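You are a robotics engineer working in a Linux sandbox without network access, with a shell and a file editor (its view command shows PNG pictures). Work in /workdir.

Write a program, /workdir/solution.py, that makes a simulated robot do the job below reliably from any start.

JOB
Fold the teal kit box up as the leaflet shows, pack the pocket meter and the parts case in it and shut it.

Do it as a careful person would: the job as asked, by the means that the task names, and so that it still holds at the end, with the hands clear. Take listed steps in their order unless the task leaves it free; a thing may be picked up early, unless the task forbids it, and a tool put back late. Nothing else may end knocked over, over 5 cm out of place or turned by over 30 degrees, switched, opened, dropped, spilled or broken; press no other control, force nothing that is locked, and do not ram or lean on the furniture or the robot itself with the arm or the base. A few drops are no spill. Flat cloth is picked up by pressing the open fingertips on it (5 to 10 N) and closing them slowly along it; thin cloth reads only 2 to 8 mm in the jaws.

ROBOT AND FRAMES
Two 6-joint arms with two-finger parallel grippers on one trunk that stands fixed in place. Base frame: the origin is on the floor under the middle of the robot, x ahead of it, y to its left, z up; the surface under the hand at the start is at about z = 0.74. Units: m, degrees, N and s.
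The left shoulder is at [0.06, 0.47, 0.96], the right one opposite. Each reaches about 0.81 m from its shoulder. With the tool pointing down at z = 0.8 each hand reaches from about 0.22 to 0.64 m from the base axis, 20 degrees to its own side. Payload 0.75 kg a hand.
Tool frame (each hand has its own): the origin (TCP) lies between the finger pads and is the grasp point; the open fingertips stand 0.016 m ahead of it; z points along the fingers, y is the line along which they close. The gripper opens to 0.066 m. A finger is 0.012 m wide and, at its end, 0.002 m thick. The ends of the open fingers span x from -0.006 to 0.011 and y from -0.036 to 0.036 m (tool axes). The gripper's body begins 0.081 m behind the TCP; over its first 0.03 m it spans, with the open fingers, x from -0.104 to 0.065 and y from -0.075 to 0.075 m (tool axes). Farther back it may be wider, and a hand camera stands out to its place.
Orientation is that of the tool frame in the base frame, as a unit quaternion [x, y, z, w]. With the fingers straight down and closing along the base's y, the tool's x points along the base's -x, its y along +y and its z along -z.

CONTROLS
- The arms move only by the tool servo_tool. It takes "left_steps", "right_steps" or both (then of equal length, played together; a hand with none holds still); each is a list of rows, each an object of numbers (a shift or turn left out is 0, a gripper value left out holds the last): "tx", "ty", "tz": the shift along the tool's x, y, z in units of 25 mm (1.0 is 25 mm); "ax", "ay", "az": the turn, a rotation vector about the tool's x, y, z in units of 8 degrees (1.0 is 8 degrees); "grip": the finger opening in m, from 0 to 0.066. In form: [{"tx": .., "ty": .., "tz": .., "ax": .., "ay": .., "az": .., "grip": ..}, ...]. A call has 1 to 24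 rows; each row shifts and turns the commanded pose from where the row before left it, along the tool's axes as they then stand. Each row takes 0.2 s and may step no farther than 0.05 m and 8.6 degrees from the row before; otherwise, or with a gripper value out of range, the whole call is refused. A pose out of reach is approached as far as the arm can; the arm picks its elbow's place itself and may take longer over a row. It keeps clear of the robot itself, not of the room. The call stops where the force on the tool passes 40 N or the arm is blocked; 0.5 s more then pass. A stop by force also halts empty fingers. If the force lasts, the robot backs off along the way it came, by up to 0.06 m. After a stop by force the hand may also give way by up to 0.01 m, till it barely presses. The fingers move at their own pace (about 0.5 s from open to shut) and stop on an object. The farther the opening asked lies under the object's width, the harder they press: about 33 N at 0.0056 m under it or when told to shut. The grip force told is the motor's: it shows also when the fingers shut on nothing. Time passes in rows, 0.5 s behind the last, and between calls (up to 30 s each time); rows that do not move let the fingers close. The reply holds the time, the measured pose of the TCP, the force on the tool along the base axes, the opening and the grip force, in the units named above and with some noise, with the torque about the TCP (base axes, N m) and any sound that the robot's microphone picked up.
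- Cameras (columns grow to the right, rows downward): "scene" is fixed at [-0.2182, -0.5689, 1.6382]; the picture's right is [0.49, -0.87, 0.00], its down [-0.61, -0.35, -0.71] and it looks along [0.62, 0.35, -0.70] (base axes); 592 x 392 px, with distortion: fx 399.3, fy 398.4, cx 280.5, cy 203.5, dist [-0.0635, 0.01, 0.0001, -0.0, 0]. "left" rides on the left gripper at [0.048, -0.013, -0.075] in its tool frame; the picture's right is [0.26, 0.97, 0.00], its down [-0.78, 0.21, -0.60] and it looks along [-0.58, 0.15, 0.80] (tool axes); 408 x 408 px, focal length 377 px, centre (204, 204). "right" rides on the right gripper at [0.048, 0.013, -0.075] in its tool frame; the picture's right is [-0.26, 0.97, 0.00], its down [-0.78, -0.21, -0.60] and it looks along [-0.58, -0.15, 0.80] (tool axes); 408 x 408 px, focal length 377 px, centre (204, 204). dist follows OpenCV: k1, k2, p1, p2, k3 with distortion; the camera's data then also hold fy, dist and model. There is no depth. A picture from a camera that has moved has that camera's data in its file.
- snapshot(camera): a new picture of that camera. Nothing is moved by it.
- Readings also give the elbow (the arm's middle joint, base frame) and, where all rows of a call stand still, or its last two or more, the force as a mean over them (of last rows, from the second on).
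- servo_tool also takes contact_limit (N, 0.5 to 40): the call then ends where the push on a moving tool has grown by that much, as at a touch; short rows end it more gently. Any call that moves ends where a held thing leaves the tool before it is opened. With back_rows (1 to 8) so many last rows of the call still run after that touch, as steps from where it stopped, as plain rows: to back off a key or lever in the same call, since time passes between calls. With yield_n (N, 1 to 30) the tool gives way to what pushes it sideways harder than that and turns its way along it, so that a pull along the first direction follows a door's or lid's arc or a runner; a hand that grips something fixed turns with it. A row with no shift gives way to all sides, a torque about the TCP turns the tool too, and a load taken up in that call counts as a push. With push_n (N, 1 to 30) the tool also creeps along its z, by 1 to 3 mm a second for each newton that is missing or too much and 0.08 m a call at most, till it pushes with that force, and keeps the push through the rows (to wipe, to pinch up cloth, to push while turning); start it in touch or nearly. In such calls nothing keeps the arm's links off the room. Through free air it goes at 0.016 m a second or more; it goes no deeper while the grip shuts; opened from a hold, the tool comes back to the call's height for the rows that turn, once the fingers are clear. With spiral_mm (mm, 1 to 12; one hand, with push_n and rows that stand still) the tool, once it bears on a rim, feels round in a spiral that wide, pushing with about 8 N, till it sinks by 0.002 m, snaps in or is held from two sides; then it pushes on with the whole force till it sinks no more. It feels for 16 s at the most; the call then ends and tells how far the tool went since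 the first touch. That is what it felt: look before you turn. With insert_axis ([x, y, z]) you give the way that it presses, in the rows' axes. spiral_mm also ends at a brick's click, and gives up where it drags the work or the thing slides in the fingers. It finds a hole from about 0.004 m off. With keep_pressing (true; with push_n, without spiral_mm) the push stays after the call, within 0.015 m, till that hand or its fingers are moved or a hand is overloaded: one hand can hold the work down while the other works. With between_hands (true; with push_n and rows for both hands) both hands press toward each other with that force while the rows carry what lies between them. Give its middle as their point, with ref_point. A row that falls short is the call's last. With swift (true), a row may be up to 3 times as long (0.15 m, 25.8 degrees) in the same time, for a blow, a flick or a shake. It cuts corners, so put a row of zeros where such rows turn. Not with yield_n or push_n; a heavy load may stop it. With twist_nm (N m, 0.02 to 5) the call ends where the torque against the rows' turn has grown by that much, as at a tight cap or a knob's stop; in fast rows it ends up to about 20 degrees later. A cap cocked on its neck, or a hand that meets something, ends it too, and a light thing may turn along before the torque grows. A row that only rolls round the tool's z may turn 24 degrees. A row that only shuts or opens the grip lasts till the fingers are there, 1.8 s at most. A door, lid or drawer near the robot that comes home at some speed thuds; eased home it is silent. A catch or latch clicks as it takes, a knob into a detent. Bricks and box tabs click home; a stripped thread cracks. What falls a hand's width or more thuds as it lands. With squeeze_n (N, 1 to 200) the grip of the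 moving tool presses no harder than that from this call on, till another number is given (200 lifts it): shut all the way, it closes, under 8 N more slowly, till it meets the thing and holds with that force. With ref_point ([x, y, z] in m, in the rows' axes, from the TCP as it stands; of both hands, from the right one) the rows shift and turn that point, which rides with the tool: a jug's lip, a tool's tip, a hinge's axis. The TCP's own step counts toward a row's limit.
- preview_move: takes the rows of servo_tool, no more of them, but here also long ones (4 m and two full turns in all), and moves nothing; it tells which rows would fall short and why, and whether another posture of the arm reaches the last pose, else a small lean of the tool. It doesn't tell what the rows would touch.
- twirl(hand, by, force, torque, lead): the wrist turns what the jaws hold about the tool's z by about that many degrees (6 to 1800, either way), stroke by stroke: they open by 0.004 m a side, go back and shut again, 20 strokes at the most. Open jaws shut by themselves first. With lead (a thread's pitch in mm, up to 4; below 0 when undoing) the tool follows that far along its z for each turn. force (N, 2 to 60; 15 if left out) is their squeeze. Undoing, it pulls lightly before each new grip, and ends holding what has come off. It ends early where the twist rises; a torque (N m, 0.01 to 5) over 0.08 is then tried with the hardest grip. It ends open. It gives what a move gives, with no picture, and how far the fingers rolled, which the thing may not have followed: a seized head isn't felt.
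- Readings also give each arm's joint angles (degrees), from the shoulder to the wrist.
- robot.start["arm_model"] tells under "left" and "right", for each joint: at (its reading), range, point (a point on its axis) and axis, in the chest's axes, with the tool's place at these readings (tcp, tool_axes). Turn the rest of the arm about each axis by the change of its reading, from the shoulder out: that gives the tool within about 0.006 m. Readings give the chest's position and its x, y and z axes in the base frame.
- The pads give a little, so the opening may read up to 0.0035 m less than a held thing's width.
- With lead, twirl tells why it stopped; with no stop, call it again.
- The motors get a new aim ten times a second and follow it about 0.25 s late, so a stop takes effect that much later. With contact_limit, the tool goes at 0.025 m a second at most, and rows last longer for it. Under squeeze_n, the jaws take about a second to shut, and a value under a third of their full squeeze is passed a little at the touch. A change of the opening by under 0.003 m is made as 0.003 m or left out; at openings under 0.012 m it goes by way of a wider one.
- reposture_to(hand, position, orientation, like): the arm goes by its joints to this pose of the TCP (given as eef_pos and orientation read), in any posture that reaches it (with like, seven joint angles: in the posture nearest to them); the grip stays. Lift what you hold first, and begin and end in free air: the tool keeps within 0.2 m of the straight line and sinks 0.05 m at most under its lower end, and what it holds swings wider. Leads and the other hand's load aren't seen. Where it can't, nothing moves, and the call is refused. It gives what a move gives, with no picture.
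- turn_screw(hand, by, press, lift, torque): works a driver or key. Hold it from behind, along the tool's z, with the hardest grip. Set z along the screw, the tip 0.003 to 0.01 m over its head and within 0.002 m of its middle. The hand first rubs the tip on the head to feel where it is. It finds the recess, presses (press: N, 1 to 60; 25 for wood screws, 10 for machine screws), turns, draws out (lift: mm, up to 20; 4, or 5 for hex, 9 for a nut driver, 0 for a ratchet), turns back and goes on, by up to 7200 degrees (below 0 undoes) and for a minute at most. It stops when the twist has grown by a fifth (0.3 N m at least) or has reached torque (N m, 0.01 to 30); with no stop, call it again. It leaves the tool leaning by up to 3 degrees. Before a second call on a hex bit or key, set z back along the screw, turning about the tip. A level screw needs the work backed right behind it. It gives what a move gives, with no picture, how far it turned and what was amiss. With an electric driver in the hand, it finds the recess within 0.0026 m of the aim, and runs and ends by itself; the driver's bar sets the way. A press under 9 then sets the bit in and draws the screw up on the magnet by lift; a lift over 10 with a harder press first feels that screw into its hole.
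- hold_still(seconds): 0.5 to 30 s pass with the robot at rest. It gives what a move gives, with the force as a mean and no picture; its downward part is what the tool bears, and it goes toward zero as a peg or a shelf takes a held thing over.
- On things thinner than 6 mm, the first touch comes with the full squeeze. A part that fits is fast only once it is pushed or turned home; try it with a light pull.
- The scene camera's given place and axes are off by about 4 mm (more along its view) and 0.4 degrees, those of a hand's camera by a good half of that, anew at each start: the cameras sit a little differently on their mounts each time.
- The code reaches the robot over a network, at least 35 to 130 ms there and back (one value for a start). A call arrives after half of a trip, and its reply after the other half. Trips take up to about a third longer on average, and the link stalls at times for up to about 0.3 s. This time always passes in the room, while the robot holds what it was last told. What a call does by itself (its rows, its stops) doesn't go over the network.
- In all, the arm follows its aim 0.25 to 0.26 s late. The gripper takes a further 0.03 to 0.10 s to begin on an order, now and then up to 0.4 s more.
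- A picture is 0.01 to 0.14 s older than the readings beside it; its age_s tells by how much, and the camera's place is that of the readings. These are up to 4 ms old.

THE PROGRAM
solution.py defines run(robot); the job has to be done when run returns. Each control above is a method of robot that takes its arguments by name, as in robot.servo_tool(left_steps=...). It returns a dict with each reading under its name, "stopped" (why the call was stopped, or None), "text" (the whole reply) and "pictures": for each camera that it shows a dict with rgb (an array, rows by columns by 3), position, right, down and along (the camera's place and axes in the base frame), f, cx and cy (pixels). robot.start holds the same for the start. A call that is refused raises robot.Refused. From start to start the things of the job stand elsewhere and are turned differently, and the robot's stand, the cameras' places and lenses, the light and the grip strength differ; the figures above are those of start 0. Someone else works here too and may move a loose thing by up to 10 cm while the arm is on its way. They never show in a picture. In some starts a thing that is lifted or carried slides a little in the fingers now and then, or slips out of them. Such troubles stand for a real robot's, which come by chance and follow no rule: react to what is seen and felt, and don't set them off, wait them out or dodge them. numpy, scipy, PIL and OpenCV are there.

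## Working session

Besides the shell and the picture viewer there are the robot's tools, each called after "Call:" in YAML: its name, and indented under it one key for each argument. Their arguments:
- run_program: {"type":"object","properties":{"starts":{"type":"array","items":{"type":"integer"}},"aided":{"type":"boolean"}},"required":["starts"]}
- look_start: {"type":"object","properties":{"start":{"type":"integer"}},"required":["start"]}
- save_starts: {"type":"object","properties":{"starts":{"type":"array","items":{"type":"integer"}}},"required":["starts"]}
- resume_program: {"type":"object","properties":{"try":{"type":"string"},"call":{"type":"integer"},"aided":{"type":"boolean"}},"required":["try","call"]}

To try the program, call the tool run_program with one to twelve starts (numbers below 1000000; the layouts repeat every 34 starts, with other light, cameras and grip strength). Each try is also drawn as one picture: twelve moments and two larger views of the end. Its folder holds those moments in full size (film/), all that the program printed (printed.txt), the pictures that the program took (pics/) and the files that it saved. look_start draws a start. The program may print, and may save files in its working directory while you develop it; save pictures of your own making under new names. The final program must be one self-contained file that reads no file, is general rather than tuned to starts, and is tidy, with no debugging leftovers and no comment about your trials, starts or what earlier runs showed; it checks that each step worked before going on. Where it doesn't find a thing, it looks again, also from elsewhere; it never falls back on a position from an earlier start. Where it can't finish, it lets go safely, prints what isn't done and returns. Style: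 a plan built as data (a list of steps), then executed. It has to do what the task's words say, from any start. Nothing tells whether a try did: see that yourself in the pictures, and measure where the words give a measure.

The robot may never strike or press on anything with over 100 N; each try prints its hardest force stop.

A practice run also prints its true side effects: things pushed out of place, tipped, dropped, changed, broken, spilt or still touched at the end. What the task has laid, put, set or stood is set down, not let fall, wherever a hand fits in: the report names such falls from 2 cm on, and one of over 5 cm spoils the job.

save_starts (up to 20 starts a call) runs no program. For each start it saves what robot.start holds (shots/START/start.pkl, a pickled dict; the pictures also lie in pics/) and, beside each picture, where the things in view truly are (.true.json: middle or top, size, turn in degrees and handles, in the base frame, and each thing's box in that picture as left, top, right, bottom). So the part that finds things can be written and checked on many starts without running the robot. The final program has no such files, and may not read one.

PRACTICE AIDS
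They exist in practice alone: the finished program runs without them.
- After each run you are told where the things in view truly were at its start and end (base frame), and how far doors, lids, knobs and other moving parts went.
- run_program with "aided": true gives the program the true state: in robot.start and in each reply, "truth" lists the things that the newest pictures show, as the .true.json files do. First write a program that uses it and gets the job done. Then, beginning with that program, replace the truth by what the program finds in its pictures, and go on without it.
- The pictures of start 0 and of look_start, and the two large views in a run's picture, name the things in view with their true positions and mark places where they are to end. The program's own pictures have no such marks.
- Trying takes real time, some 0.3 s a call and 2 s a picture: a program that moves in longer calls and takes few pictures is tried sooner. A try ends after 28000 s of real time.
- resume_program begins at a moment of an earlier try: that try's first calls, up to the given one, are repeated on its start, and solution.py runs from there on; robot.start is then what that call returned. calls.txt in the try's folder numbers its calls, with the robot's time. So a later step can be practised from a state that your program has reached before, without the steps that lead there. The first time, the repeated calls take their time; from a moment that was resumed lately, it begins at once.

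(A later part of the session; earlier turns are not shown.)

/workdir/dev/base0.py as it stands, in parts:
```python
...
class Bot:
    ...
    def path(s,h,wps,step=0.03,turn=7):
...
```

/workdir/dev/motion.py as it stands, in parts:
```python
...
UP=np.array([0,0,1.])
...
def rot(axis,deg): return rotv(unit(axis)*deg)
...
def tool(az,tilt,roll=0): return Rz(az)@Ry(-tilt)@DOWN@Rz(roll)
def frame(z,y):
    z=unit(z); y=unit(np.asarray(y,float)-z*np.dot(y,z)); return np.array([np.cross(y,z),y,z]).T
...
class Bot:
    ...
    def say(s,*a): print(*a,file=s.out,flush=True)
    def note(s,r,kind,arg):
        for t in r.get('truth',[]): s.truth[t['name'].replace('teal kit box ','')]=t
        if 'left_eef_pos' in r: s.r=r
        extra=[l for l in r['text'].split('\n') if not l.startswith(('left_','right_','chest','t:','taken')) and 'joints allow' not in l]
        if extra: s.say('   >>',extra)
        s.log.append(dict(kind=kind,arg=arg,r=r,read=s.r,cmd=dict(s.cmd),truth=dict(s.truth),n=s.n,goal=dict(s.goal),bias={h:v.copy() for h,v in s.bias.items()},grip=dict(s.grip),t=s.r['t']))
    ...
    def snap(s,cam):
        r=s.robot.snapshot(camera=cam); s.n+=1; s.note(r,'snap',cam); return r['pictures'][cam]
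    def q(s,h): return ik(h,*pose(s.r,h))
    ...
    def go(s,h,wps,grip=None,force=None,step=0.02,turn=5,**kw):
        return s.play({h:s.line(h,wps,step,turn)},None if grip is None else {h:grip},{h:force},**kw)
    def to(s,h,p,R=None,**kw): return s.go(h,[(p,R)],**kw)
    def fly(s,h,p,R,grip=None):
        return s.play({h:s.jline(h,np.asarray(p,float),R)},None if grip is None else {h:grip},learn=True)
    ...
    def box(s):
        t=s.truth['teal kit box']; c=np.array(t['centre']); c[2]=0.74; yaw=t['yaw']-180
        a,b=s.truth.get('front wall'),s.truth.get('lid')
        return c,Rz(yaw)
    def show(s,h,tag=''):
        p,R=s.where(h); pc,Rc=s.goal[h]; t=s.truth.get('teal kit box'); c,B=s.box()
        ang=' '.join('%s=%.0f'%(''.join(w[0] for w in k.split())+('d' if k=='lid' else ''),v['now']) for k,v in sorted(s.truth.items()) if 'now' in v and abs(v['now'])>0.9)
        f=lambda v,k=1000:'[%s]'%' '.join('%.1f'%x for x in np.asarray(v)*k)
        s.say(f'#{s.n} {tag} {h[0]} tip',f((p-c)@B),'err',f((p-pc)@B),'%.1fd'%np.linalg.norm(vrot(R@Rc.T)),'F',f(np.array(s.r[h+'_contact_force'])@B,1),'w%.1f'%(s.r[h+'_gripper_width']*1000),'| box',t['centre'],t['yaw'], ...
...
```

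View /workdir/runs/009_start0/film.png

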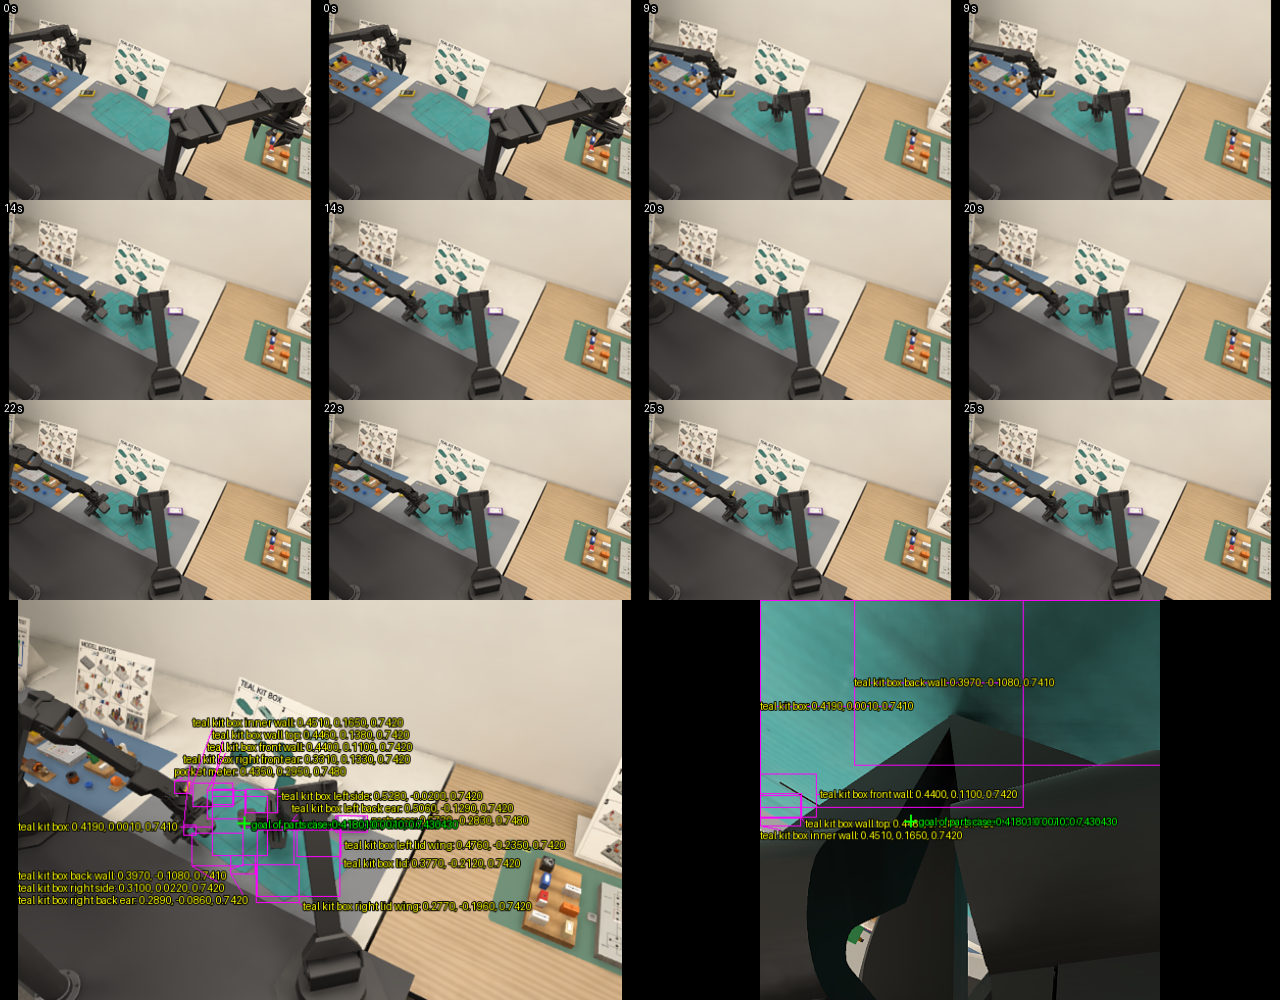

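View /workdir/runs/009_start0/pics/003_left.png

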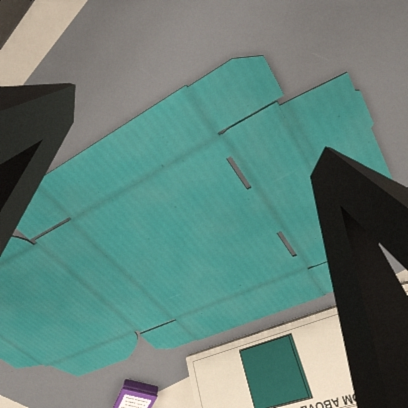

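```bash
cd /workdir && ./res 009_start0 7 && cat > dev/exp.py <<'EOF'
def body(b):
    c,B=b.box(); W=lambda x,y,z:c+B@np.array([x,y,z])/1000
    X,Y=B[:,0],B[:,1]
    Rl=frame(-UP*np.cos(0.35)+X*np.sin(0.35)-Y*0.1,X); w=0.04; o=Rl[:,1]*w/2
    b.to('left',W(-148,40,15)+o,Rl)
    b.to('left',W(-148,40,0)+o,step=0.005,force=[0,0,-3]); b.show('left','down'); b.snap('left')
    b.to('left',W(-135,40,0)+o,step=0.003,force=X*3-UP*1); b.show('left','in')
    b.to('left',W(-134,40,0)+o,step=0.003,force=X*7-UP*1); b.show('left','in'); b.snap('left')
    def arc(a,r): return W(-86.5-r*np.cos(np.radians(a)),40,0+r*np.sin(np.radians(a)))+o
    for a in (2,4,6,10,15,20,30):
        b.to('left',arc(a,47),step=0.003,force=(X*np.cos(np.radians(a))-UP*np.sin(np.radians(a)))*7); b.show('left','arc %d'%a)
        if a in (10,30): b.snap('left')
    b.snap('scene')
    b.to('left',arc(30,62),step=0.005); b.show('left','release')
    b.to('left',W(-145,40,2)+o,step=0.005); b.show('left','release')
EOF
cat dev/motion.py dev/exp.py > solution.py
```

```text
/workdir/runs/009_start0 12.2 servo
```

Call:
resume_program:
  try: "009_start0"
  call: 7
  aided: true

```text
start 0: the program ran to its end; ended at 27 s after 18 calls; force stops 0; side effects: kit box is still touched; picture: runs/010_start0/film.png
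truly, at the start (base frame, m): teal kit box middle [0.414, -0.004, 0.742], turned 169.0 degrees; pocket meter middle [0.435, 0.295, 0.748], turned 27.0 degrees; teal kit box inside top [0.413, -0.005, 0.743], turned 169.0 degrees; parts case middle [0.573, -0.283, 0.748], turned -154.0 degrees; teal kit box right front ear middle [0.326, 0.128, 0.742], turned to 0.0 degrees (shut 90.0, open 0.0); teal kit box wall top middle [0.44, 0.133, 0.742], turned to 0.0 degrees (shut 90.0, open 0.0); teal kit box inner wall middle [0.445, 0.16, 0.742], turned to 0.0 degrees (shut 90.0, open 0.0); teal kit box front wall middle [0.434, 0.106, 0.742], turned to 0.0 degrees (shut 90.0, open 0.0); teal kit box right side middle [0.304, 0.017, 0.742], turned to -0.0 degrees (shut 90.0, open 0.0); teal kit box left front ear middle [0.544, 0.086, 0.742], turned to 0.0 degrees (shut 90.0, open 0.0); teal kit box right back ear middle [0.284, -0.092, 0.742], turned to -0.0 degrees (shut 90.0, open 0.0); teal kit box left side middle [0.523, -0.025, 0.742], turned to -0.0 degrees (shut 90.0, open 0.0); parts holder middle [0.58, -0.86, 0.75], turned -90.0 degrees; teal kit box back wall middle [0.393, -0.113, 0.742], turned to -0.1 degrees (shut 90.0, open 0.0); orange pulley middle [0.351, 0.475, 0.762], turned 180.0 degrees; box leaflet middle [0.68, 0.042, 0.873], turned -101.0 degrees
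truly, at the end (base frame, m): teal kit box middle [0.429, 0.0, 0.741], turned 164.0 degrees; pocket meter middle [0.435, 0.295, 0.748], turned 27.0 degrees; parts case middle [0.573, -0.283, 0.748], turned -154.0 degrees; teal kit box back wall middle [0.399, -0.107, 0.741], turned to 0.1 degrees (shut 90.0, open 0.0); teal kit box right side middle [0.323, 0.031, 0.742], turned to 0.1 degrees (shut 90.0, open 0.0); teal kit box left back ear middle [0.505, -0.137, 0.742], turned to 0.1 degrees (shut 90.0, open 0.0); teal kit box left side middle [0.536, -0.031, 0.742], turned to 0.1 degrees (shut 90.0, open 0.0); teal kit box right back ear middle [0.292, -0.076, 0.742], turned to 0.1 degrees (shut 90.0, open 0.0); teal kit box lid middle [0.369, -0.209, 0.742], turned to -0.0 degrees (shut 90.0, open 0.0); teal kit box left lid wing middle [0.465, -0.24, 0.741], turned to 0.0 degrees (shut 90.0, open 0.0); teal kit box front wall middle [0.46, 0.107, 0.742], turned to -0.0 degrees (shut 90.0, open 0.0); teal kit box right lid wing middle [0.271, -0.184, 0.742], turned to 0.0 degrees (shut 90.0, open 0.0); teal kit box wall top middle [0.468, 0.133, 0.742], turned to -0.0 degrees (shut 90.0, open 0.0); teal kit box inner wall middle [0.476, 0.16, 0.742], turned to -0.0 degrees (shut 90.0, open 0.0); teal kit box left front ear middle [0.567, 0.077, 0.742], turned to 0.0 degrees (shut 90.0, open 0.0); teal kit box lid flap middle [0.341, -0.306, 0.742], turned to 0.0 degrees (shut 90.0, open 0.0)
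truly, parts that move: teal kit box right front ear turns from 90 (shut) to 0 (open) degrees: 0 at the start, 0 to 0 on the way, 0 at the end; teal kit box wall top turns from 90 (shut) to 0 (open) degrees: 0 at the start, 0 to 0 on the way, -0 at the end; teal kit box inner wall turns from 90 (shut) to 0 (open) degrees: 0 at the start, 0 to 0 on the way, -0 at the end; teal kit box front wall turns from 90 (shut) to 0 (open) degrees: 0 at the start, 0 to 0 on the way, -0 at the end; teal kit box right side turns from 90 (shut) to 0 (open) degrees: -0 at the start, -0 to 0.1 on the way, 0.1 at the end; teal kit box left front ear turns from 90 (shut) to 0 (open) degrees: 0 at the start, 0 to 0 on the way, 0 at the end; teal kit box right back ear turns from 90 (shut) to 0 (open) degrees: -0 at the start, -0 to 0.1 on the way, 0.1 at the end; teal kit box left side turns from 90 (shut) to 0 (open) degrees: -0 at the start, -0 to 0.1 on the way, 0.1 at the end
```

```bash
cd /workdir && ./o; ls $(ls -d runs/*_start* | sort | tail -1)/pics
```

```text
== /workdir/runs/010_start0
   plate near 7
   plate near 4
#9 down l tip [-130.3 42.4 9.2] err [-1.1 1.7 2.4] 0.4d F [-13.2 14.0 19.1] w40.6 | box [0.417, 0.0, 0.741] 169.0 0 
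   plate near 7
#11 in l tip [-117.1 40.6 9.9] err [1.1 0.2 3.1] 0.8d F [-17.3 12.6 11.4] w41.0 | box [0.419, 0.0, 0.741] 169.0 0 
#12 in l tip [-118.7 33.5 10.2] err [11.2 6.3 3.4] 0.9d F [-11.4 8.5 7.7] w40.2 | box [0.429, 0.0, 0.741] 164.0 0 
#14 arc 2 l tip [-117.6 34.0 11.0] err [11.7 6.8 2.6] 1.1d F [8.2 -10.2 -9.7] w40.2 | box [0.429, 0.0, 0.741] 164.0 0 
#15 arc 4 l tip [-116.6 35.3 13.8] err [12.7 8.0 3.7] 1.4d F [7.1 -7.8 -9.8] w40.2 | box [0.429, 0.0, 0.741] 164.0 0 
#16 arc 6 l tip [-116.8 35.7 13.8] err [12.3 8.5 2.1] 1.3d F [3.5 -4.2 -2.7] w40.2 | box [0.429, 0.0, 0.741] 164.0 0 
#17 arc 10 l tip [-116.8 35.5 17.6] err [11.8 8.2 2.6] 1.4d F [0.3 -0.4 -9.6] w40.2 | box [0.429, 0.0, 0.741] 164.0 0 
#19 arc 15 l tip [-113.5 35.2 22.5] err [14.2 7.8 3.5] 1.4d F [-2.5 1.4 -8.5] w40.2 | box [0.429, 0.0, 0.741] 164.0 0 
#20 arc 20 l tip [-113.4 35.8 25.5] err [13.1 8.3 2.6] 1.3d F [-1.0 0.6 -7.7] w40.2 | box [0.429, 0.0, 0.741] 164.0 0 
#21 arc 30 l tip [-111.0 36.3 31.9] err [12.0 8.5 1.6] 1.0d F [-2.8 1.8 -9.9] w40.2 | box [0.429, 0.0, 0.741] 164.0 0 
#24 release l tip [-135.9 27.2 37.9] err [0.1 0.5 0.2] 0.4d F [10.5 -10.0 -8.2] w40.2 | box [0.429, 0.0, 0.741] 164.0 0 
   plate near 7
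#25 release l tip [-141.2 26.2 9.4] err [-0.4 -0.0 0.6] 0.3d F [0.5 -2.0 9.2] w39.8 | box [0.429, 0.0, 0.741] 164.0 0 
013_left.json
013_left.png
016_left.json
016_left.png
022_left.json
022_left.png
026_left.json
026_left.png
027_scene.json
027_scene.png
```

```bash
cd /workdir && cat > mont <<'EOF'
#!/usr/bin/env python3
# mont [run] pattern... : tile pictures of a run into view/a.png
import sys,glob,os,cv2,numpy as np
args=sys.argv[1:]; scale=1.0; cols=3
while args and args[0].startswith('-'):
    if args[0]=='-s': scale=float(args[1])
    if args[0]=='-c': cols=int(args[1])
    args=args[2:]
d=sorted(glob.glob('/workdir/runs/*_start*'))[-1]
if args and '_start' in args[0]: d='/workdir/runs/'+args[0]; args=args[1:]
fs=[f for a in (args or ['pics/*.png']) for f in sorted(glob.glob(d+'/'+a))]
ims=[]
for f in fs:
    im=cv2.resize(cv2.imread(f),None,fx=scale,fy=scale,interpolation=cv2.INTER_CUBIC if scale>1 else cv2.INTER_AREA); cv2.putText(im,os.path.basename(f)[:-4],(4,14),0,0.45,(0,255,255),1); ims.append(im)
H=max(i.shape[0] for i in ims); W=max(i.shape[1] for i in ims); cols=min(cols,len(ims)); rows=-(-len(ims)//cols)
o=np.zeros((H*rows,W*cols,3),np.uint8)
for k,i in enumerate(ims): o[k//cols*H:k//cols*H+i.shape[0],k%cols*W:k%cols*W+i.shape[1]]=i
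cv2.imwrite('/workdir/view/a.png',o); print(len(ims),o.shape)
EOF
chmod +x mont; ./mont -c 2 -s 1.3 'pics/*left.png'
```

```text
4 (1060, 1060, 3)
```

View /workdir/view/a.png

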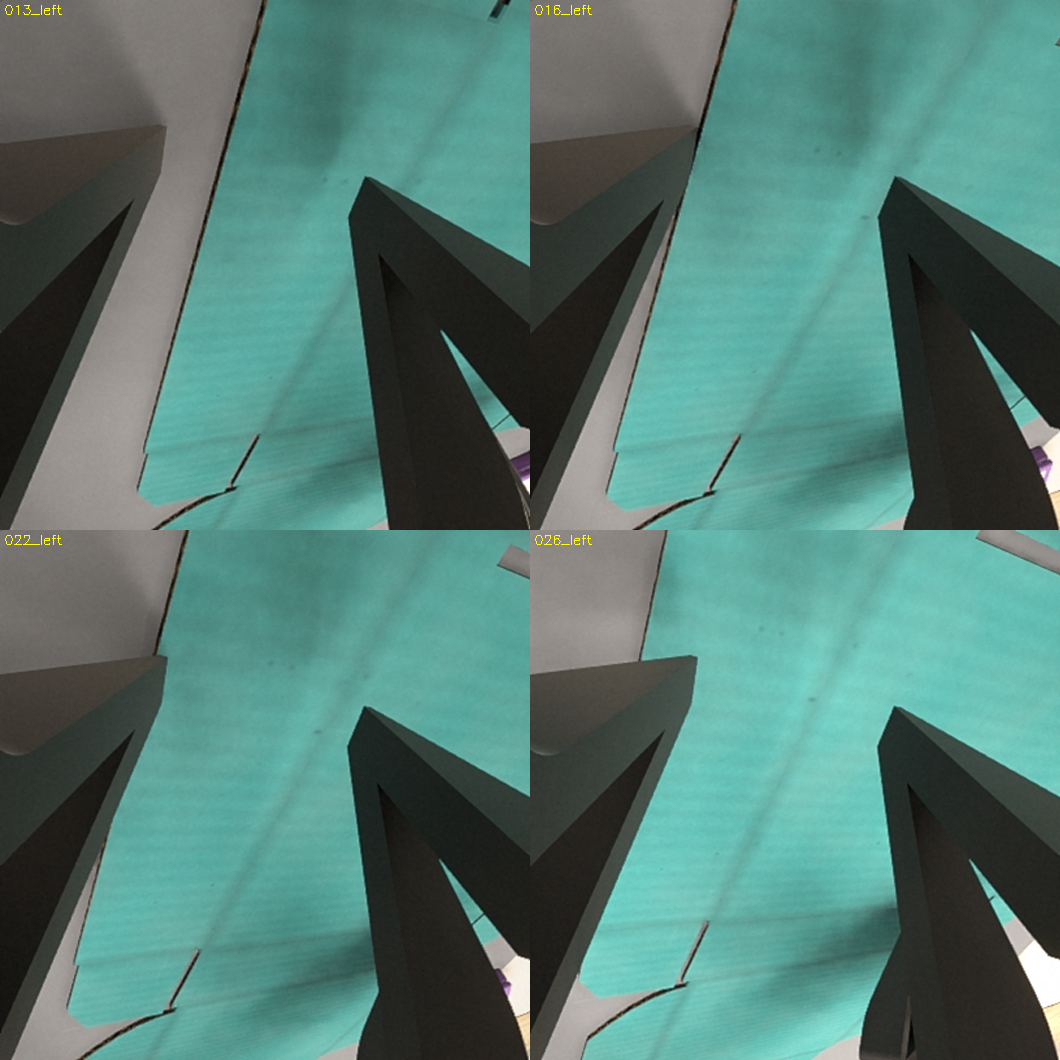

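```bash
cd /workdir && ./res 009_start0 4 && cat > dev/exp.py <<'EOF'
def body(b):
    c,B=b.box(); W=lambda x,y,z:c+B@np.array([x,y,z])/1000
    X,Y=B[:,0],B[:,1]
    Rr=tool(75,38,-60)
    b.fly('right',W(55,0,25),Rr,grip=0); b.to('right',W(55,0,3),force=[0,0,-8],step=0.005); b.show('right','hold')
    c,B=b.box(); X,Y=B[:,0],B[:,1]
    Rl=frame(-UP*np.cos(0.3)+X*np.sin(0.3)-Y*0.2,X); w=0.04; o=Rl[:,1]*w/2
    b.fly('left',W(-143,0,25)+o,Rl,grip=w); b.to('left',W(-143,0,2)+o,step=0.005,force=[0,0,-1]); b.show('left','down')
    b.to('left',W(-135,0,2)+o,step=0.003,force=X*1); b.show('left','in')
    b.to('left',W(-133,0,2)+o,step=0.003,force=X*3); b.show('left','in'); b.snap('left')
    def arc(a,r): return W(-86.5-r*np.cos(np.radians(a)),0,2+r*np.sin(np.radians(a)))+o
    for a,r in ((3,45),(6,43),(10,42),(15,42),(20,42),(30,42)):
        b.to('left',arc(a,r),step=0.002,force=(X*np.cos(np.radians(a))-UP*np.sin(np.radians(a)))*3); b.show('left','arc %d'%a)
        if a in (10,30): b.snap('left')
    b.snap('scene')
    b.to('left',arc(30,62),step=0.005); b.show('left','release')
    b.to('left',W(-145,0,5)+o,step=0.005); b.show('left','release')
EOF
cat dev/motion.py dev/exp.py > solution.py
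```

```text
/workdir/runs/009_start0 3.8 snap
```

Call:
resume_program:
  try: "009_start0"
  call: 4
  aided: true

```text
start 0: the program ran to its end; ended at 25 s after 18 calls; force stops 0; side effects: kit box is still touched; picture: runs/011_start0/film.png
truly, at the start (base frame, m): teal kit box middle [0.414, -0.004, 0.742], turned 169.0 degrees; pocket meter middle [0.435, 0.295, 0.748], turned 27.0 degrees; teal kit box inside top [0.413, -0.005, 0.743], turned 169.0 degrees; parts case middle [0.573, -0.283, 0.748], turned -154.0 degrees; teal kit box right front ear middle [0.326, 0.128, 0.742], turned to 0.0 degrees (shut 90.0, open 0.0); teal kit box wall top middle [0.44, 0.133, 0.742], turned to 0.0 degrees (shut 90.0, open 0.0); teal kit box inner wall middle [0.445, 0.16, 0.742], turned to 0.0 degrees (shut 90.0, open 0.0); teal kit box front wall middle [0.434, 0.106, 0.742], turned to 0.0 degrees (shut 90.0, open 0.0); teal kit box right side middle [0.304, 0.017, 0.742], turned to -0.0 degrees (shut 90.0, open 0.0); teal kit box left front ear middle [0.544, 0.086, 0.742], turned to 0.0 degrees (shut 90.0, open 0.0); teal kit box right back ear middle [0.284, -0.092, 0.742], turned to -0.0 degrees (shut 90.0, open 0.0); teal kit box left side middle [0.523, -0.025, 0.742], turned to -0.0 degrees (shut 90.0, open 0.0); parts holder middle [0.58, -0.86, 0.75], turned -90.0 degrees; teal kit box back wall middle [0.393, -0.113, 0.742], turned to -0.1 degrees (shut 90.0, open 0.0); orange pulley middle [0.351, 0.475, 0.762], turned 180.0 degrees; box leaflet middle [0.68, 0.042, 0.873], turned -101.0 degrees
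truly, at the end (base frame, m): teal kit box middle [0.423, -0.001, 0.741], turned 169.0 degrees; pocket meter middle [0.435, 0.295, 0.748], turned 27.0 degrees; teal kit box inside top [0.422, -0.003, 0.743], turned 169.0 degrees; parts case middle [0.573, -0.283, 0.748], turned -154.0 degrees; teal kit box right side middle [0.314, 0.021, 0.742], turned to -0.0 degrees (shut 90.0, open 0.0); teal kit box left side middle [0.532, -0.023, 0.742], turned to 0.1 degrees (shut 90.0, open 0.0); teal kit box back wall middle [0.401, -0.11, 0.741], turned to 0.0 degrees (shut 90.0, open 0.0); teal kit box left back ear middle [0.51, -0.131, 0.742], turned to 0.1 degrees (shut 90.0, open 0.0); teal kit box right back ear middle [0.292, -0.088, 0.742], turned to 0.1 degrees (shut 90.0, open 0.0); teal kit box front wall middle [0.444, 0.108, 0.742], turned to 0.1 degrees (shut 90.0, open 0.0); teal kit box left front ear middle [0.554, 0.088, 0.742], turned to 0.1 degrees (shut 90.0, open 0.0); teal kit box wall top middle [0.45, 0.136, 0.742], turned to 0.0 degrees (shut 90.0, open 0.0); teal kit box inner wall middle [0.455, 0.162, 0.742], turned to -0.0 degrees (shut 90.0, open 0.0); teal kit box lid middle [0.38, -0.214, 0.742], turned to -0.0 degrees (shut 90.0, open 0.0); teal kit box left lid wing middle [0.479, -0.237, 0.741], turned to 0.0 degrees (shut 90.0, open 0.0); box leaflet middle [0.68, 0.042, 0.873], turned -101.0 degrees
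truly, parts that move: teal kit box right front ear turns from 90 (shut) to 0 (open) degrees: 0 at the start, 0 to 0.2 on the way, 0.2 at the end; teal kit box wall top turns from 90 (shut) to 0 (open) degrees: 0 at the start, 0 to 0 on the way, 0 at the end; teal kit box inner wall turns from 90 (shut) to 0 (open) degrees: 0 at the start, 0 to 0 on the way, -0 at the end; teal kit box front wall turns from 90 (shut) to 0 (open) degrees: 0 at the start, 0 to 0.1 on the way, 0.1 at the end; teal kit box right side turns from 90 (shut) to 0 (open) degrees: -0 at the start, -0 to -0 on the way, -0 at the end; teal kit box left front ear turns from 90 (shut) to 0 (open) degrees: 0 at the start, 0 to 0.2 on the way, 0.1 at the end; teal kit box right back ear turns from 90 (shut) to 0 (open) degrees: -0 at the start, -0 to 0.1 on the way, 0.1 at the end; teal kit box left side turns from 90 (shut) to 0 (open) degrees: -0 at the start, -0 to 0.1 on the way, 0.1 at the end
```

```bash
cd /workdir && ./o; ./mont -c 3 'pics/*left.png'
```

```text
== /workdir/runs/011_start0
#6 hold r tip [52.5 -5.7 2.9] err [-1.1 -2.4 -0.1] 1.3d F [-10.5 -14.2 17.7] w0.0 | box [0.416, -0.001, 0.741] 169.0 0 
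   plate near 8
#8 down l tip [-124.3 0.7 8.4] err [0.3 0.7 0.7] 0.3d F [-3.0 0.2 12.5] w40.2 | box [0.417, 0.0, 0.741] 169.0 0 
#9 in l tip [-117.9 -0.5 8.5] err [-1.2 -0.5 0.8] 0.3d F [-13.8 14.7 7.8] w40.6 | box [0.417, 0.0, 0.741] 169.0 0 
#10 in l tip [-117.1 -0.5 8.4] err [0.7 -0.9 0.7] 0.2d F [-14.2 11.0 6.7] w41.0 | box [0.42, -0.001, 0.741] 169.0 0 
#12 arc 3 l tip [-117.6 0.2 9.4] err [0.5 0.2 -0.6] 0.2d F [-4.7 -0.6 -8.5] w41.0 | box [0.422, -0.001, 0.741] 169.0 0 
#13 arc 6 l tip [-108.8 2.5 14.6] err [8.2 2.7 2.5] 0.8d F [-2.3 1.0 -8.1] w40.2 | box [0.423, -0.001, 0.741] 169.0 0 
#14 arc 10 l tip [-107.4 3.2 17.5] err [8.2 3.3 2.5] 0.8d F [-1.5 -0.1 -8.7] w40.2 | box [0.423, -0.001, 0.741] 169.0 0 
#16 arc 15 l tip [-108.2 2.1 20.5] err [6.6 2.2 2.0] 0.6d F [-1.4 1.0 -8.4] w40.2 | box [0.423, -0.001, 0.741] 169.0 0 
#17 arc 20 l tip [-105.8 2.8 23.9] err [7.9 2.9 1.9] 0.6d F [-1.4 1.0 -8.8] w40.2 | box [0.423, -0.001, 0.741] 169.0 0 
#18 arc 30 l tip [-103.5 3.4 29.3] err [7.1 3.5 0.7] 0.7d F [-1.5 1.6 -9.5] w40.2 | box [0.423, -0.001, 0.741] 169.0 0 
#21 release l tip [-127.6 0.5 39.0] err [0.3 0.6 0.3] 0.3d F [9.8 -10.9 -9.1] w40.2 | box [0.423, -0.001, 0.741] 169.0 0 
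   plate near 7
#22 release l tip [-134.1 0.7 9.8] err [-1.4 0.9 -0.9] 0.3d F [2.8 -2.9 5.2] w40.2 | box [0.423, -0.001, 0.741] 169.0 0 
3 (408, 1224, 3)
```

```bash
cd /workdir && python3 -c "
import pickle,numpy as np
np.set_printoptions(precision=1,suppress=True)
for run in ('010','011'):
  for e in pickle.load(open(f'runs/{run}_start0/log.pkl','rb')):
    r=e['read']; print(e['n'],e['kind'],np.array(r['right_eef_pos'])*1000,r['right_contact_force'],np.array(r['left_eef_pos'])*1000,r['left_contact_force'],e['truth']['teal kit box']['centre'],e['truth']['right side']['now'])
"
```

```text
0 start [418.7 -83.  756.4] [-10.3, -9.0, 14.7] [296.1  63.5 782.8] [1.8, 0.0, 4.6] [0.417, 0.0, 0.741] 0.1
8 servo [418.9 -82.8 756.4] [-9.7, -7.7, 14.0] [292.1  64.5 776.2] [6.4, -13.5, -7.8] [0.417, 0.0, 0.741] 0.1
9 servo [419.3 -82.6 756.2] [-8.7, -7.3, 14.1] [291.6  66.1 763.5] [-10.3, 16.3, 19.1] [0.417, 0.0, 0.741] 0.1
10 snap [419.3 -82.6 756.2] [-8.7, -7.3, 14.1] [291.6  66.1 763.5] [-10.3, 16.3, 19.1] [0.417, 0.0, 0.741] 0.1
11 servo [420.8 -83.1 756.3] [-6.4, -6.0, 13.2] [306.   61.9 764.1] [-14.6, 15.7, 11.4] [0.419, 0.0, 0.741] 0.0
12 servo [422.7 -83.4 756.6] [-3.9, -5.2, 10.1] [318.3  64.6 764.4] [-8.6, 11.3, 7.7] [0.429, 0.0, 0.741] 0.1
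13 snap [422.7 -83.4 756.6] [-3.9, -5.2, 10.1] [318.3  64.6 764.4] [-8.6, 11.3, 7.7] [0.429, 0.0, 0.741] 0.1
14 servo [422.7 -83.4 756.5] [-2.3, -4.5, 10.9] [319.4  64.8 765.2] [5.1, -12.1, -9.7] [0.429, 0.0, 0.741] 0.1
15 servo [422.8 -83.4 756.5] [-3.1, -4.4, 11.5] [320.7  65.7 767.9] [4.7, -9.5, -9.8] [0.429, 0.0, 0.741] 0.1
16 servo [422.8 -83.4 756.4] [-2.4, -4.5, 12.4] [320.6  66.2 767.9] [2.2, -5.0, -2.7] [0.429, 0.0, 0.741] 0.1
17 servo [422.8 -83.4 756.4] [-2.6, -5.0, 12.0] [320.5  66.  771.7] [0.2, -0.5, -9.6] [0.429, 0.0, 0.741] 0.1
18 snap [422.8 -83.4 756.4] [-2.6, -5.0, 12.0] [320.5  66.  771.7] [0.2, -0.5, -9.6] [0.429, 0.0, 0.741] 0.1
19 servo [422.8 -83.3 756.4] [-2.1, -5.1, 12.1] [323.6  64.8 776.6] [-2.0, 2.0, -8.5] [0.429, 0.0, 0.741] 0.1
20 servo [422.8 -83.3 756.4] [-2.3, -4.2, 12.0] [323.9  65.3 779.6] [-0.8, 0.9, -7.7] [0.429, 0.0, 0.741] 0.1
21 servo [422.8 -83.3 756.4] [-1.8, -3.7, 12.0] [326.4  65.1 786.1] [-2.2, 2.5, -9.9] [0.429, 0.0, 0.741] 0.1
22 snap [422.8 -83.3 756.4] [-1.8, -3.7, 12.0] [326.4  65.1 786.1] [-2.2, 2.5, -9.9] [0.429, 0.0, 0.741] 0.1
23 snap [422.8 -83.3 756.4] [-1.8, -3.7, 12.0] [326.4  65.1 786.1] [-2.2, 2.5, -9.9] [0.429, 0.0, 0.741] 0.1
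24 servo [422.8 -83.2 756.4] [-1.5, -3.7, 11.5] [300.2  63.2 792.2] [7.3, -12.5, -8.2] [0.429, 0.0, 0.741] 0.1
25 servo [422.9 -83.2 756.4] [-2.6, -3.3, 11.4] [294.9  63.8 763.7] [-0.1, -2.0, 9.2] [0.429, 0.0, 0.741] 0.1
0 start [ 321.  -221.1  950. ] [2.7, 1.6, 5.9] [280.5 151.4 948.9] [-0.1, 0.9, 4.0] [0.414, -0.004, 0.742] -0.0
5 servo [466.4 -26.5 777.8] [-13.2, -10.4, 6.7] [279.9 151.3 948.1] [-0.5, 2.2, 3.2] [0.414, -0.004, 0.742] -0.0
6 servo [464.3 -28.3 755.2] [-13.0, -11.9, 17.7] [279.8 151.4 947.8] [-1.4, 1.6, 3.0] [0.416, -0.001, 0.741] 0.0
7 servo [464.7 -27.8 755.2] [-10.4, -9.9, 16.1] [290.4  25.7 785.6] [-2.2, 3.1, 4.9] [0.416, 0.0, 0.741] 0.0
8 servo [465.2 -27.9 755.1] [-8.9, -9.0, 16.5] [290.5  25.5 763. ] [-2.9, 0.8, 12.5] [0.417, 0.0, 0.741] 0.0
9 servo [465.7 -27.7 755.1] [-8.6, -7.2, 15.1] [296.6  23.1 763.1] [-10.7, 17.1, 7.8] [0.417, 0.0, 0.741] -0.0
10 servo [467.9 -28.4 755.1] [-6.6, -6.8, 14.6] [300.4  22.  763. ] [-11.8, 13.5, 6.7] [0.42, -0.001, 0.741] 0.0
11 snap [467.9 -28.4 755.1] [-6.6, -6.8, 14.6] [300.4  22.  763. ] [-11.8, 13.5, 6.7] [0.421, -0.001, 0.742] 0.0
12 servo [469.  -28.9 755.3] [-4.8, -6.4, 11.8] [302.   22.7 764. ] [-4.7, 0.3, -8.5] [0.422, -0.001, 0.741] 0.0
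13 servo [469.5 -29.1 755.3] [-5.2, -6.8, 12.2] [312.   23.4 769.2] [-2.1, 1.4, -8.1] [0.423, -0.001, 0.741] -0.0
14 servo [469.5 -29.1 755.2] [-5.6, -7.3, 12.8] [313.5  23.7 772. ] [-1.5, 0.2, -8.7] [0.423, -0.001, 0.741] -0.0
15 snap [469.5 -29.1 755.2] [-5.6, -7.3, 12.8] [313.5  23.7 772. ] [-1.5, 0.2, -8.7] [0.423, -0.001, 0.741] -0.0
16 servo [469.5 -29.1 755.2] [-5.4, -6.4, 13.2] [312.6  22.8 775.1] [-1.2, 1.3, -8.4] [0.423, -0.001, 0.741] -0.0
17 servo [469.7 -29.1 755.2] [-4.6, -7.2, 13.6] [315.   23.  778.5] [-1.2, 1.3, -8.8] [0.423, -0.001, 0.741] -0.0
18 servo [469.7 -29.  755.2] [-5.2, -7.3, 12.8] [317.4  23.1 783.9] [-1.2, 1.9, -9.5] [0.423, -0.001, 0.741] -0.0
19 snap [469.7 -29.  755.2] [-5.2, -7.3, 12.8] [317.4  23.1 783.9] [-1.2, 1.9, -9.5] [0.423, -0.001, 0.741] -0.0
20 snap [469.7 -29.  755.2] [-5.2, -7.3, 12.8] [317.4  23.1 783.9] [-1.2, 1.9, -9.5] [0.423, -0.001, 0.741] -0.0
21 servo [469.7 -29.  755.2] [-4.1, -6.2, 13.2] [293.3  24.9 793.6] [7.5, -12.6, -9.1] [0.423, -0.001, 0.741] -0.0
22 servo [469.7 -28.9 755.2] [-4.8, -5.9, 13.8] [287.   26.3 764.4] [2.2, -3.4, 5.2] [0.423, -0.001, 0.741] -0.0
```

View /workdir/view/a.png

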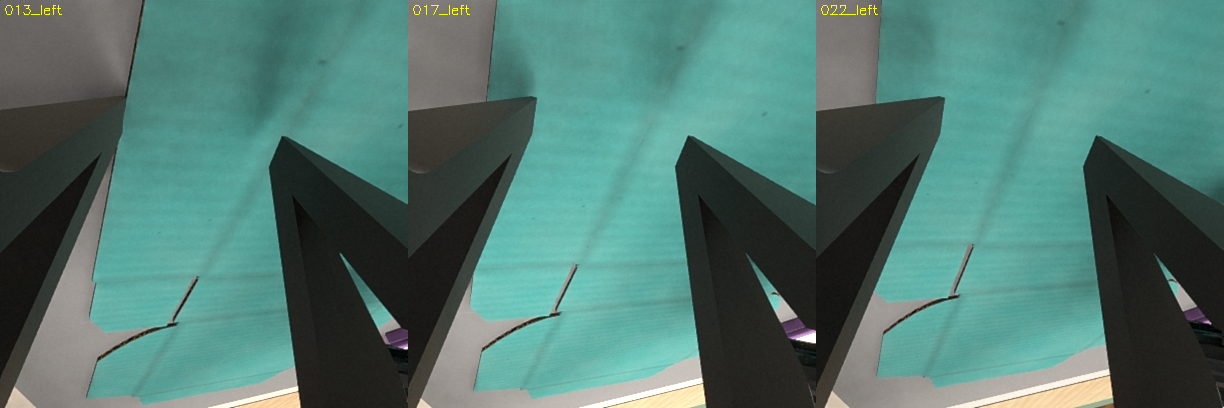

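```bash
cd /workdir && ./res 009_start0 4 && cat > dev/exp.py <<'EOF'
def body(b):
    c,B=b.box(); W=lambda x,y,z:c+B@np.array([x,y,z])/1000
    X,Y=B[:,0],B[:,1]
    R0=frame(-UP-Y*0.25,X)
    def at(xi,ang,w,z=3):
        R=rot(Y,ang)@R0
        return W(xi,10,z)-R[:,1]*w/2,R
    b.fly('left',*at(-73,-3.5,0.066,25),grip=0.066)
    b.to('left',*at(-73,-3.5,0.066,8),step=0.005); b.show('left','near')
    b.to('left',*at(-73,-3.5,0.066),step=0.005,force=[0,0,-10]); b.show('left','down'); b.snap('left')
    b.to('left',*at(-73,-3.5,0.060),grip=0.060,force=[0,0,-10]); b.show('left','close'); b.snap('left')
    for ang,w in ((0,0.057),(4,0.057),(8,0.054),(14,0.054),(20,0.054)):
        b.to('left',*at(-76,ang,w),grip=w,force=[0,0,-10],turn=2); b.show('left','rot %d'%ang); b.snap('left')
EOF
cat dev/motion.py dev/exp.py > solution.py
```

```text
/workdir/runs/009_start0 3.8 snap
```

Call:
resume_program:
  try: "009_start0"
  call: 4
  aided: true

```text
start 0: the program ran to its end; ended at 17 s after 16 calls; force stops 0; side effects: kit box is still touched; picture: runs/012_start0/film.png
truly, at the start (base frame, m): teal kit box middle [0.414, -0.004, 0.742], turned 169.0 degrees; pocket meter middle [0.435, 0.295, 0.748], turned 27.0 degrees; teal kit box inside top [0.413, -0.005, 0.743], turned 169.0 degrees; parts case middle [0.573, -0.283, 0.748], turned -154.0 degrees; teal kit box right front ear middle [0.326, 0.128, 0.742], turned to 0.0 degrees (shut 90.0, open 0.0); teal kit box wall top middle [0.44, 0.133, 0.742], turned to 0.0 degrees (shut 90.0, open 0.0); teal kit box inner wall middle [0.445, 0.16, 0.742], turned to 0.0 degrees (shut 90.0, open 0.0); teal kit box front wall middle [0.434, 0.106, 0.742], turned to 0.0 degrees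 (shut 90.0, open 0.0); teal kit box right side middle [0.304, 0.017, 0.742], turned to -0.0 degrees (shut 90.0, open 0.0); teal kit box left front ear middle [0.544, 0.086, 0.742], turned to 0.0 degrees (shut 90.0, open 0.0); teal kit box right back ear middle [0.284, -0.092, 0.742], turned to -0.0 degrees (shut 90.0, open 0.0); teal kit box left side middle [0.523, -0.025, 0.742], turned to -0.0 degrees (shut 90.0, open 0.0); parts holder middle [0.58, -0.86, 0.75], turned -90.0 degrees; teal kit box back wall middle [0.393, -0.113, 0.742], turned to -0.1 degrees (shut 90.0, open 0.0); orange pulley middle [0.351, 0.475, 0.762], turned 180.0 degrees; box leaflet middle [0.68, 0.042, 0.873], turned -101.0 degrees
truly, at the end (base frame, m): teal kit box middle [0.414, -0.005, 0.741], turned 169.0 degrees; pocket meter middle [0.435, 0.295, 0.748], turned 27.0 degrees; teal kit box inside top [0.414, -0.006, 0.743], turned 169.0 degrees; parts case middle [0.573, -0.283, 0.748], turned -154.0 degrees; teal kit box right side middle [0.305, 0.017, 0.743], turned to 3.2 degrees (shut 90.0, open 0.0); teal kit box right front ear middle [0.327, 0.127, 0.743], turned to 0.0 degrees (shut 90.0, open 0.0); teal kit box right back ear middle [0.284, -0.092, 0.743], turned to 0.0 degrees (shut 90.0, open 0.0); teal kit box front wall middle [0.436, 0.105, 0.742], turned to 0.0 degrees (shut 90.0, open 0.0); teal kit box back wall middle [0.393, -0.114, 0.741], turned to 0.0 degrees (shut 90.0, open 0.0); teal kit box wall top middle [0.441, 0.132, 0.742], turned to 0.0 degrees (shut 90.0, open 0.0); teal kit box inner wall middle [0.446, 0.159, 0.742], turned to -0.0 degrees (shut 90.0, open 0.0); teal kit box left side middle [0.523, -0.026, 0.742], turned to 0.0 degrees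 (shut 90.0, open 0.0); teal kit box right lid wing middle [0.273, -0.202, 0.742], turned to 0.1 degrees (shut 90.0, open 0.0); teal kit box lid middle [0.373, -0.218, 0.742], turned to -0.0 degrees (shut 90.0, open 0.0); teal kit box lid flap middle [0.353, -0.317, 0.742], turned to -0.0 degrees (shut 90.0, open 0.0); teal kit box left front ear middle [0.545, 0.084, 0.742], turned to 0.0 degrees (shut 90.0, open 0.0)
truly, parts that move: teal kit box right front ear turns from 90 (shut) to 0 (open) degrees: 0 at the start, 0 to 0 on the way, 0 at the end; teal kit box wall top turns from 90 (shut) to 0 (open) degrees: 0 at the start, 0 to 0 on the way, 0 at the end; teal kit box inner wall turns from 90 (shut) to 0 (open) degrees: 0 at the start, 0 to 0 on the way, -0 at the end; teal kit box front wall turns from 90 (shut) to 0 (open) degrees: 0 at the start, 0 to 0 on the way, 0 at the end; teal kit box right side turns from 90 (shut) to 0 (open) degrees: -0 at the start, -0 to 18.6 on the way, 3.2 at the end; teal kit box left front ear turns from 90 (shut) to 0 (open) degrees: 0 at the start, 0 to 0 on the way, 0 at the end; teal kit box right back ear turns from 90 (shut) to 0 (open) degrees: -0 at the start, -0 to -0 on the way, 0 at the end; teal kit box left side turns from 90 (shut) to 0 (open) degrees: -0 at the start, -0 to -0 on the way, 0 at the end
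```

```bash
cd /workdir && ./o; ./mont -c 4 -s 0.8 'pics/*left.png'
```

```text
== /workdir/runs/012_start0
#6 near l tip [-104.1 7.8 7.5] err [1.9 -2.2 1.5] 0.5d F [0.7 -2.0 5.1] w65.9 | box [0.414, -0.004, 0.742] 169.0 0 
#7 down l tip [-105.8 10.1 2.5] err [0.1 0.1 1.5] 0.2d F [-1.4 -0.4 15.1] w65.5 | box [0.414, -0.004, 0.742] 169.0 0 
#9 close l tip [-107.6 10.0 2.2] err [-5.6 -0.1 1.0] 0.8d F [-12.5 9.1 17.0] w60.1 | box [0.413, -0.004, 0.742] 169.0 0 
#11 rot 0 l tip [-106.9 10.9 2.9] err [-3.4 0.7 -0.1] 0.7d F [-11.5 8.3 15.8] w58.5 | box [0.413, -0.004, 0.741] 169.0 0 rs=4
#13 rot 4 l tip [-106.5 11.4 4.7] err [-3.1 1.2 -0.3] 0.8d F [-13.9 10.8 14.9] w58.1 | box [0.413, -0.004, 0.741] 169.0 0 rs=8
#15 rot 8 l tip [-106.7 11.7 5.7] err [-3.9 1.7 -1.1] 1.0d F [-13.8 9.6 15.6] w56.6 | box [0.414, -0.004, 0.741] 169.0 0 rs=12
#17 rot 14 l tip [-105.4 12.6 8.0] err [-3.0 1.6 -1.5] 1.6d F [-15.7 11.2 14.1] w56.2 | box [0.414, -0.005, 0.741] 169.0 0 rs=19
#19 rot 20 l tip [-102.9 12.9 9.4] err [-1.3 1.9 -2.8] 1.7d F [-15.6 10.2 12.5] w53.0 | box [0.414, -0.005, 0.741] 169.0 0 rs=3
7 (652, 1304, 3)
```

View /workdir/view/a.png

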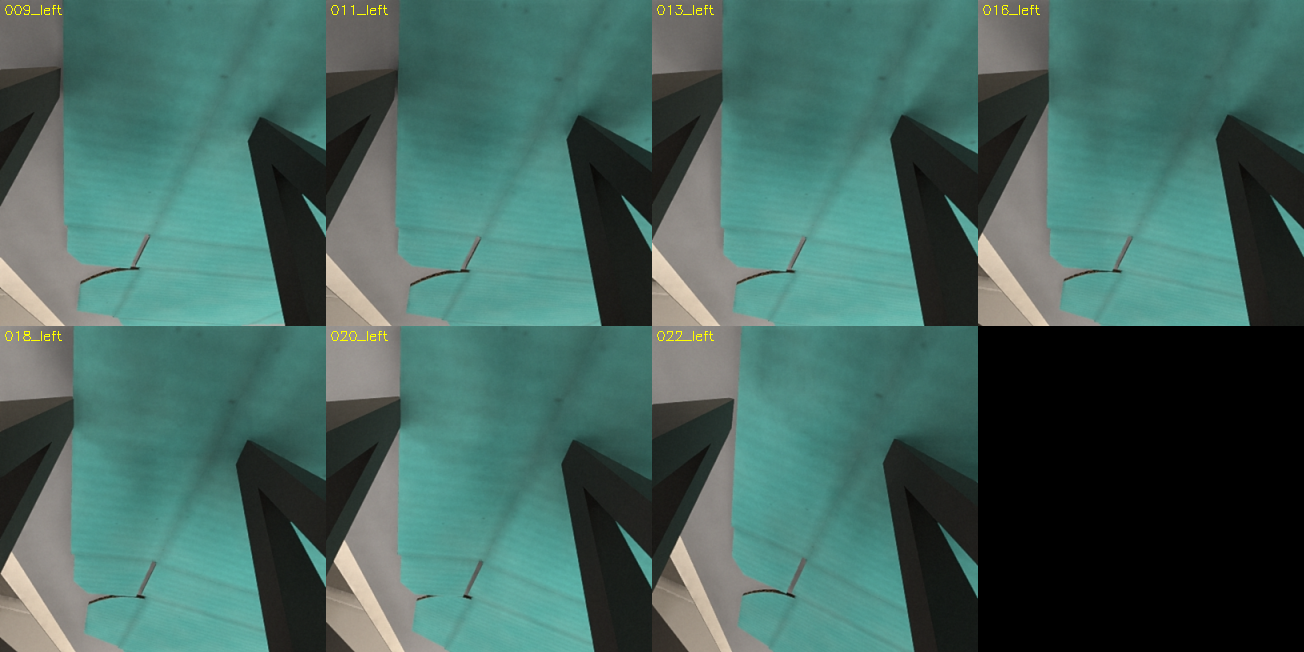

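```bash
cd /workdir && ./res 012_start0 7 && cat > dev/exp.py <<'EOF'
def body(b):
    c,B=b.box(); W=lambda x,y,z:c+B@np.array([x,y,z])/1000
    X,Y=B[:,0],B[:,1]
    R0=frame(-UP-Y*0.25,X)
    def at(xi,ang,w,z=3):
        R=rot(Y,ang)@R0
        return W(xi,10,z)-R[:,1]*w/2,R
    def geo(th,d=11):
        a,c_=d+48.9*np.cos(np.radians(th)),48.9*np.sin(np.radians(th))-2
        return np.degrees(np.arctan2(c_,a)),np.hypot(a,c_)/1000
    b.to('left',*at(-75.5,-3.5,0.060),grip=0.050,force=[0,0,-10],squeeze_n=8); b.show('left','close'); b.say(b.r['left_grip_force'])
    for ths in ((0,5,10,15,20,25,30),(35,40,45),(50,55,60)):
        b.go('left',[at(-75.5,*geo(th)) for th in ths],force=[0,0,-10],turn=6); b.show('left','rot %d'%ths[-1]); b.say(b.r['left_grip_force'],b.q('left'))
    b.snap('left'); b.snap('scene')
    b.to('left',*at(-75.5,geo(60)[0],0.066),grip=0.066,force=[0,0,-10]); b.show('left','open')
    b.to('left',*at(-75.5,geo(60)[0],0.066),grip=0.066,force=[0,0,-10]); b.show('left','open')
    for i in range(3):
        b.note(b.robot.hold_still(seconds=3*(i+1)),'hold',None); b.show('left','wait')
EOF
cat dev/motion.py dev/exp.py > solution.py
```

```text
/workdir/runs/012_start0 8.9 servo
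```

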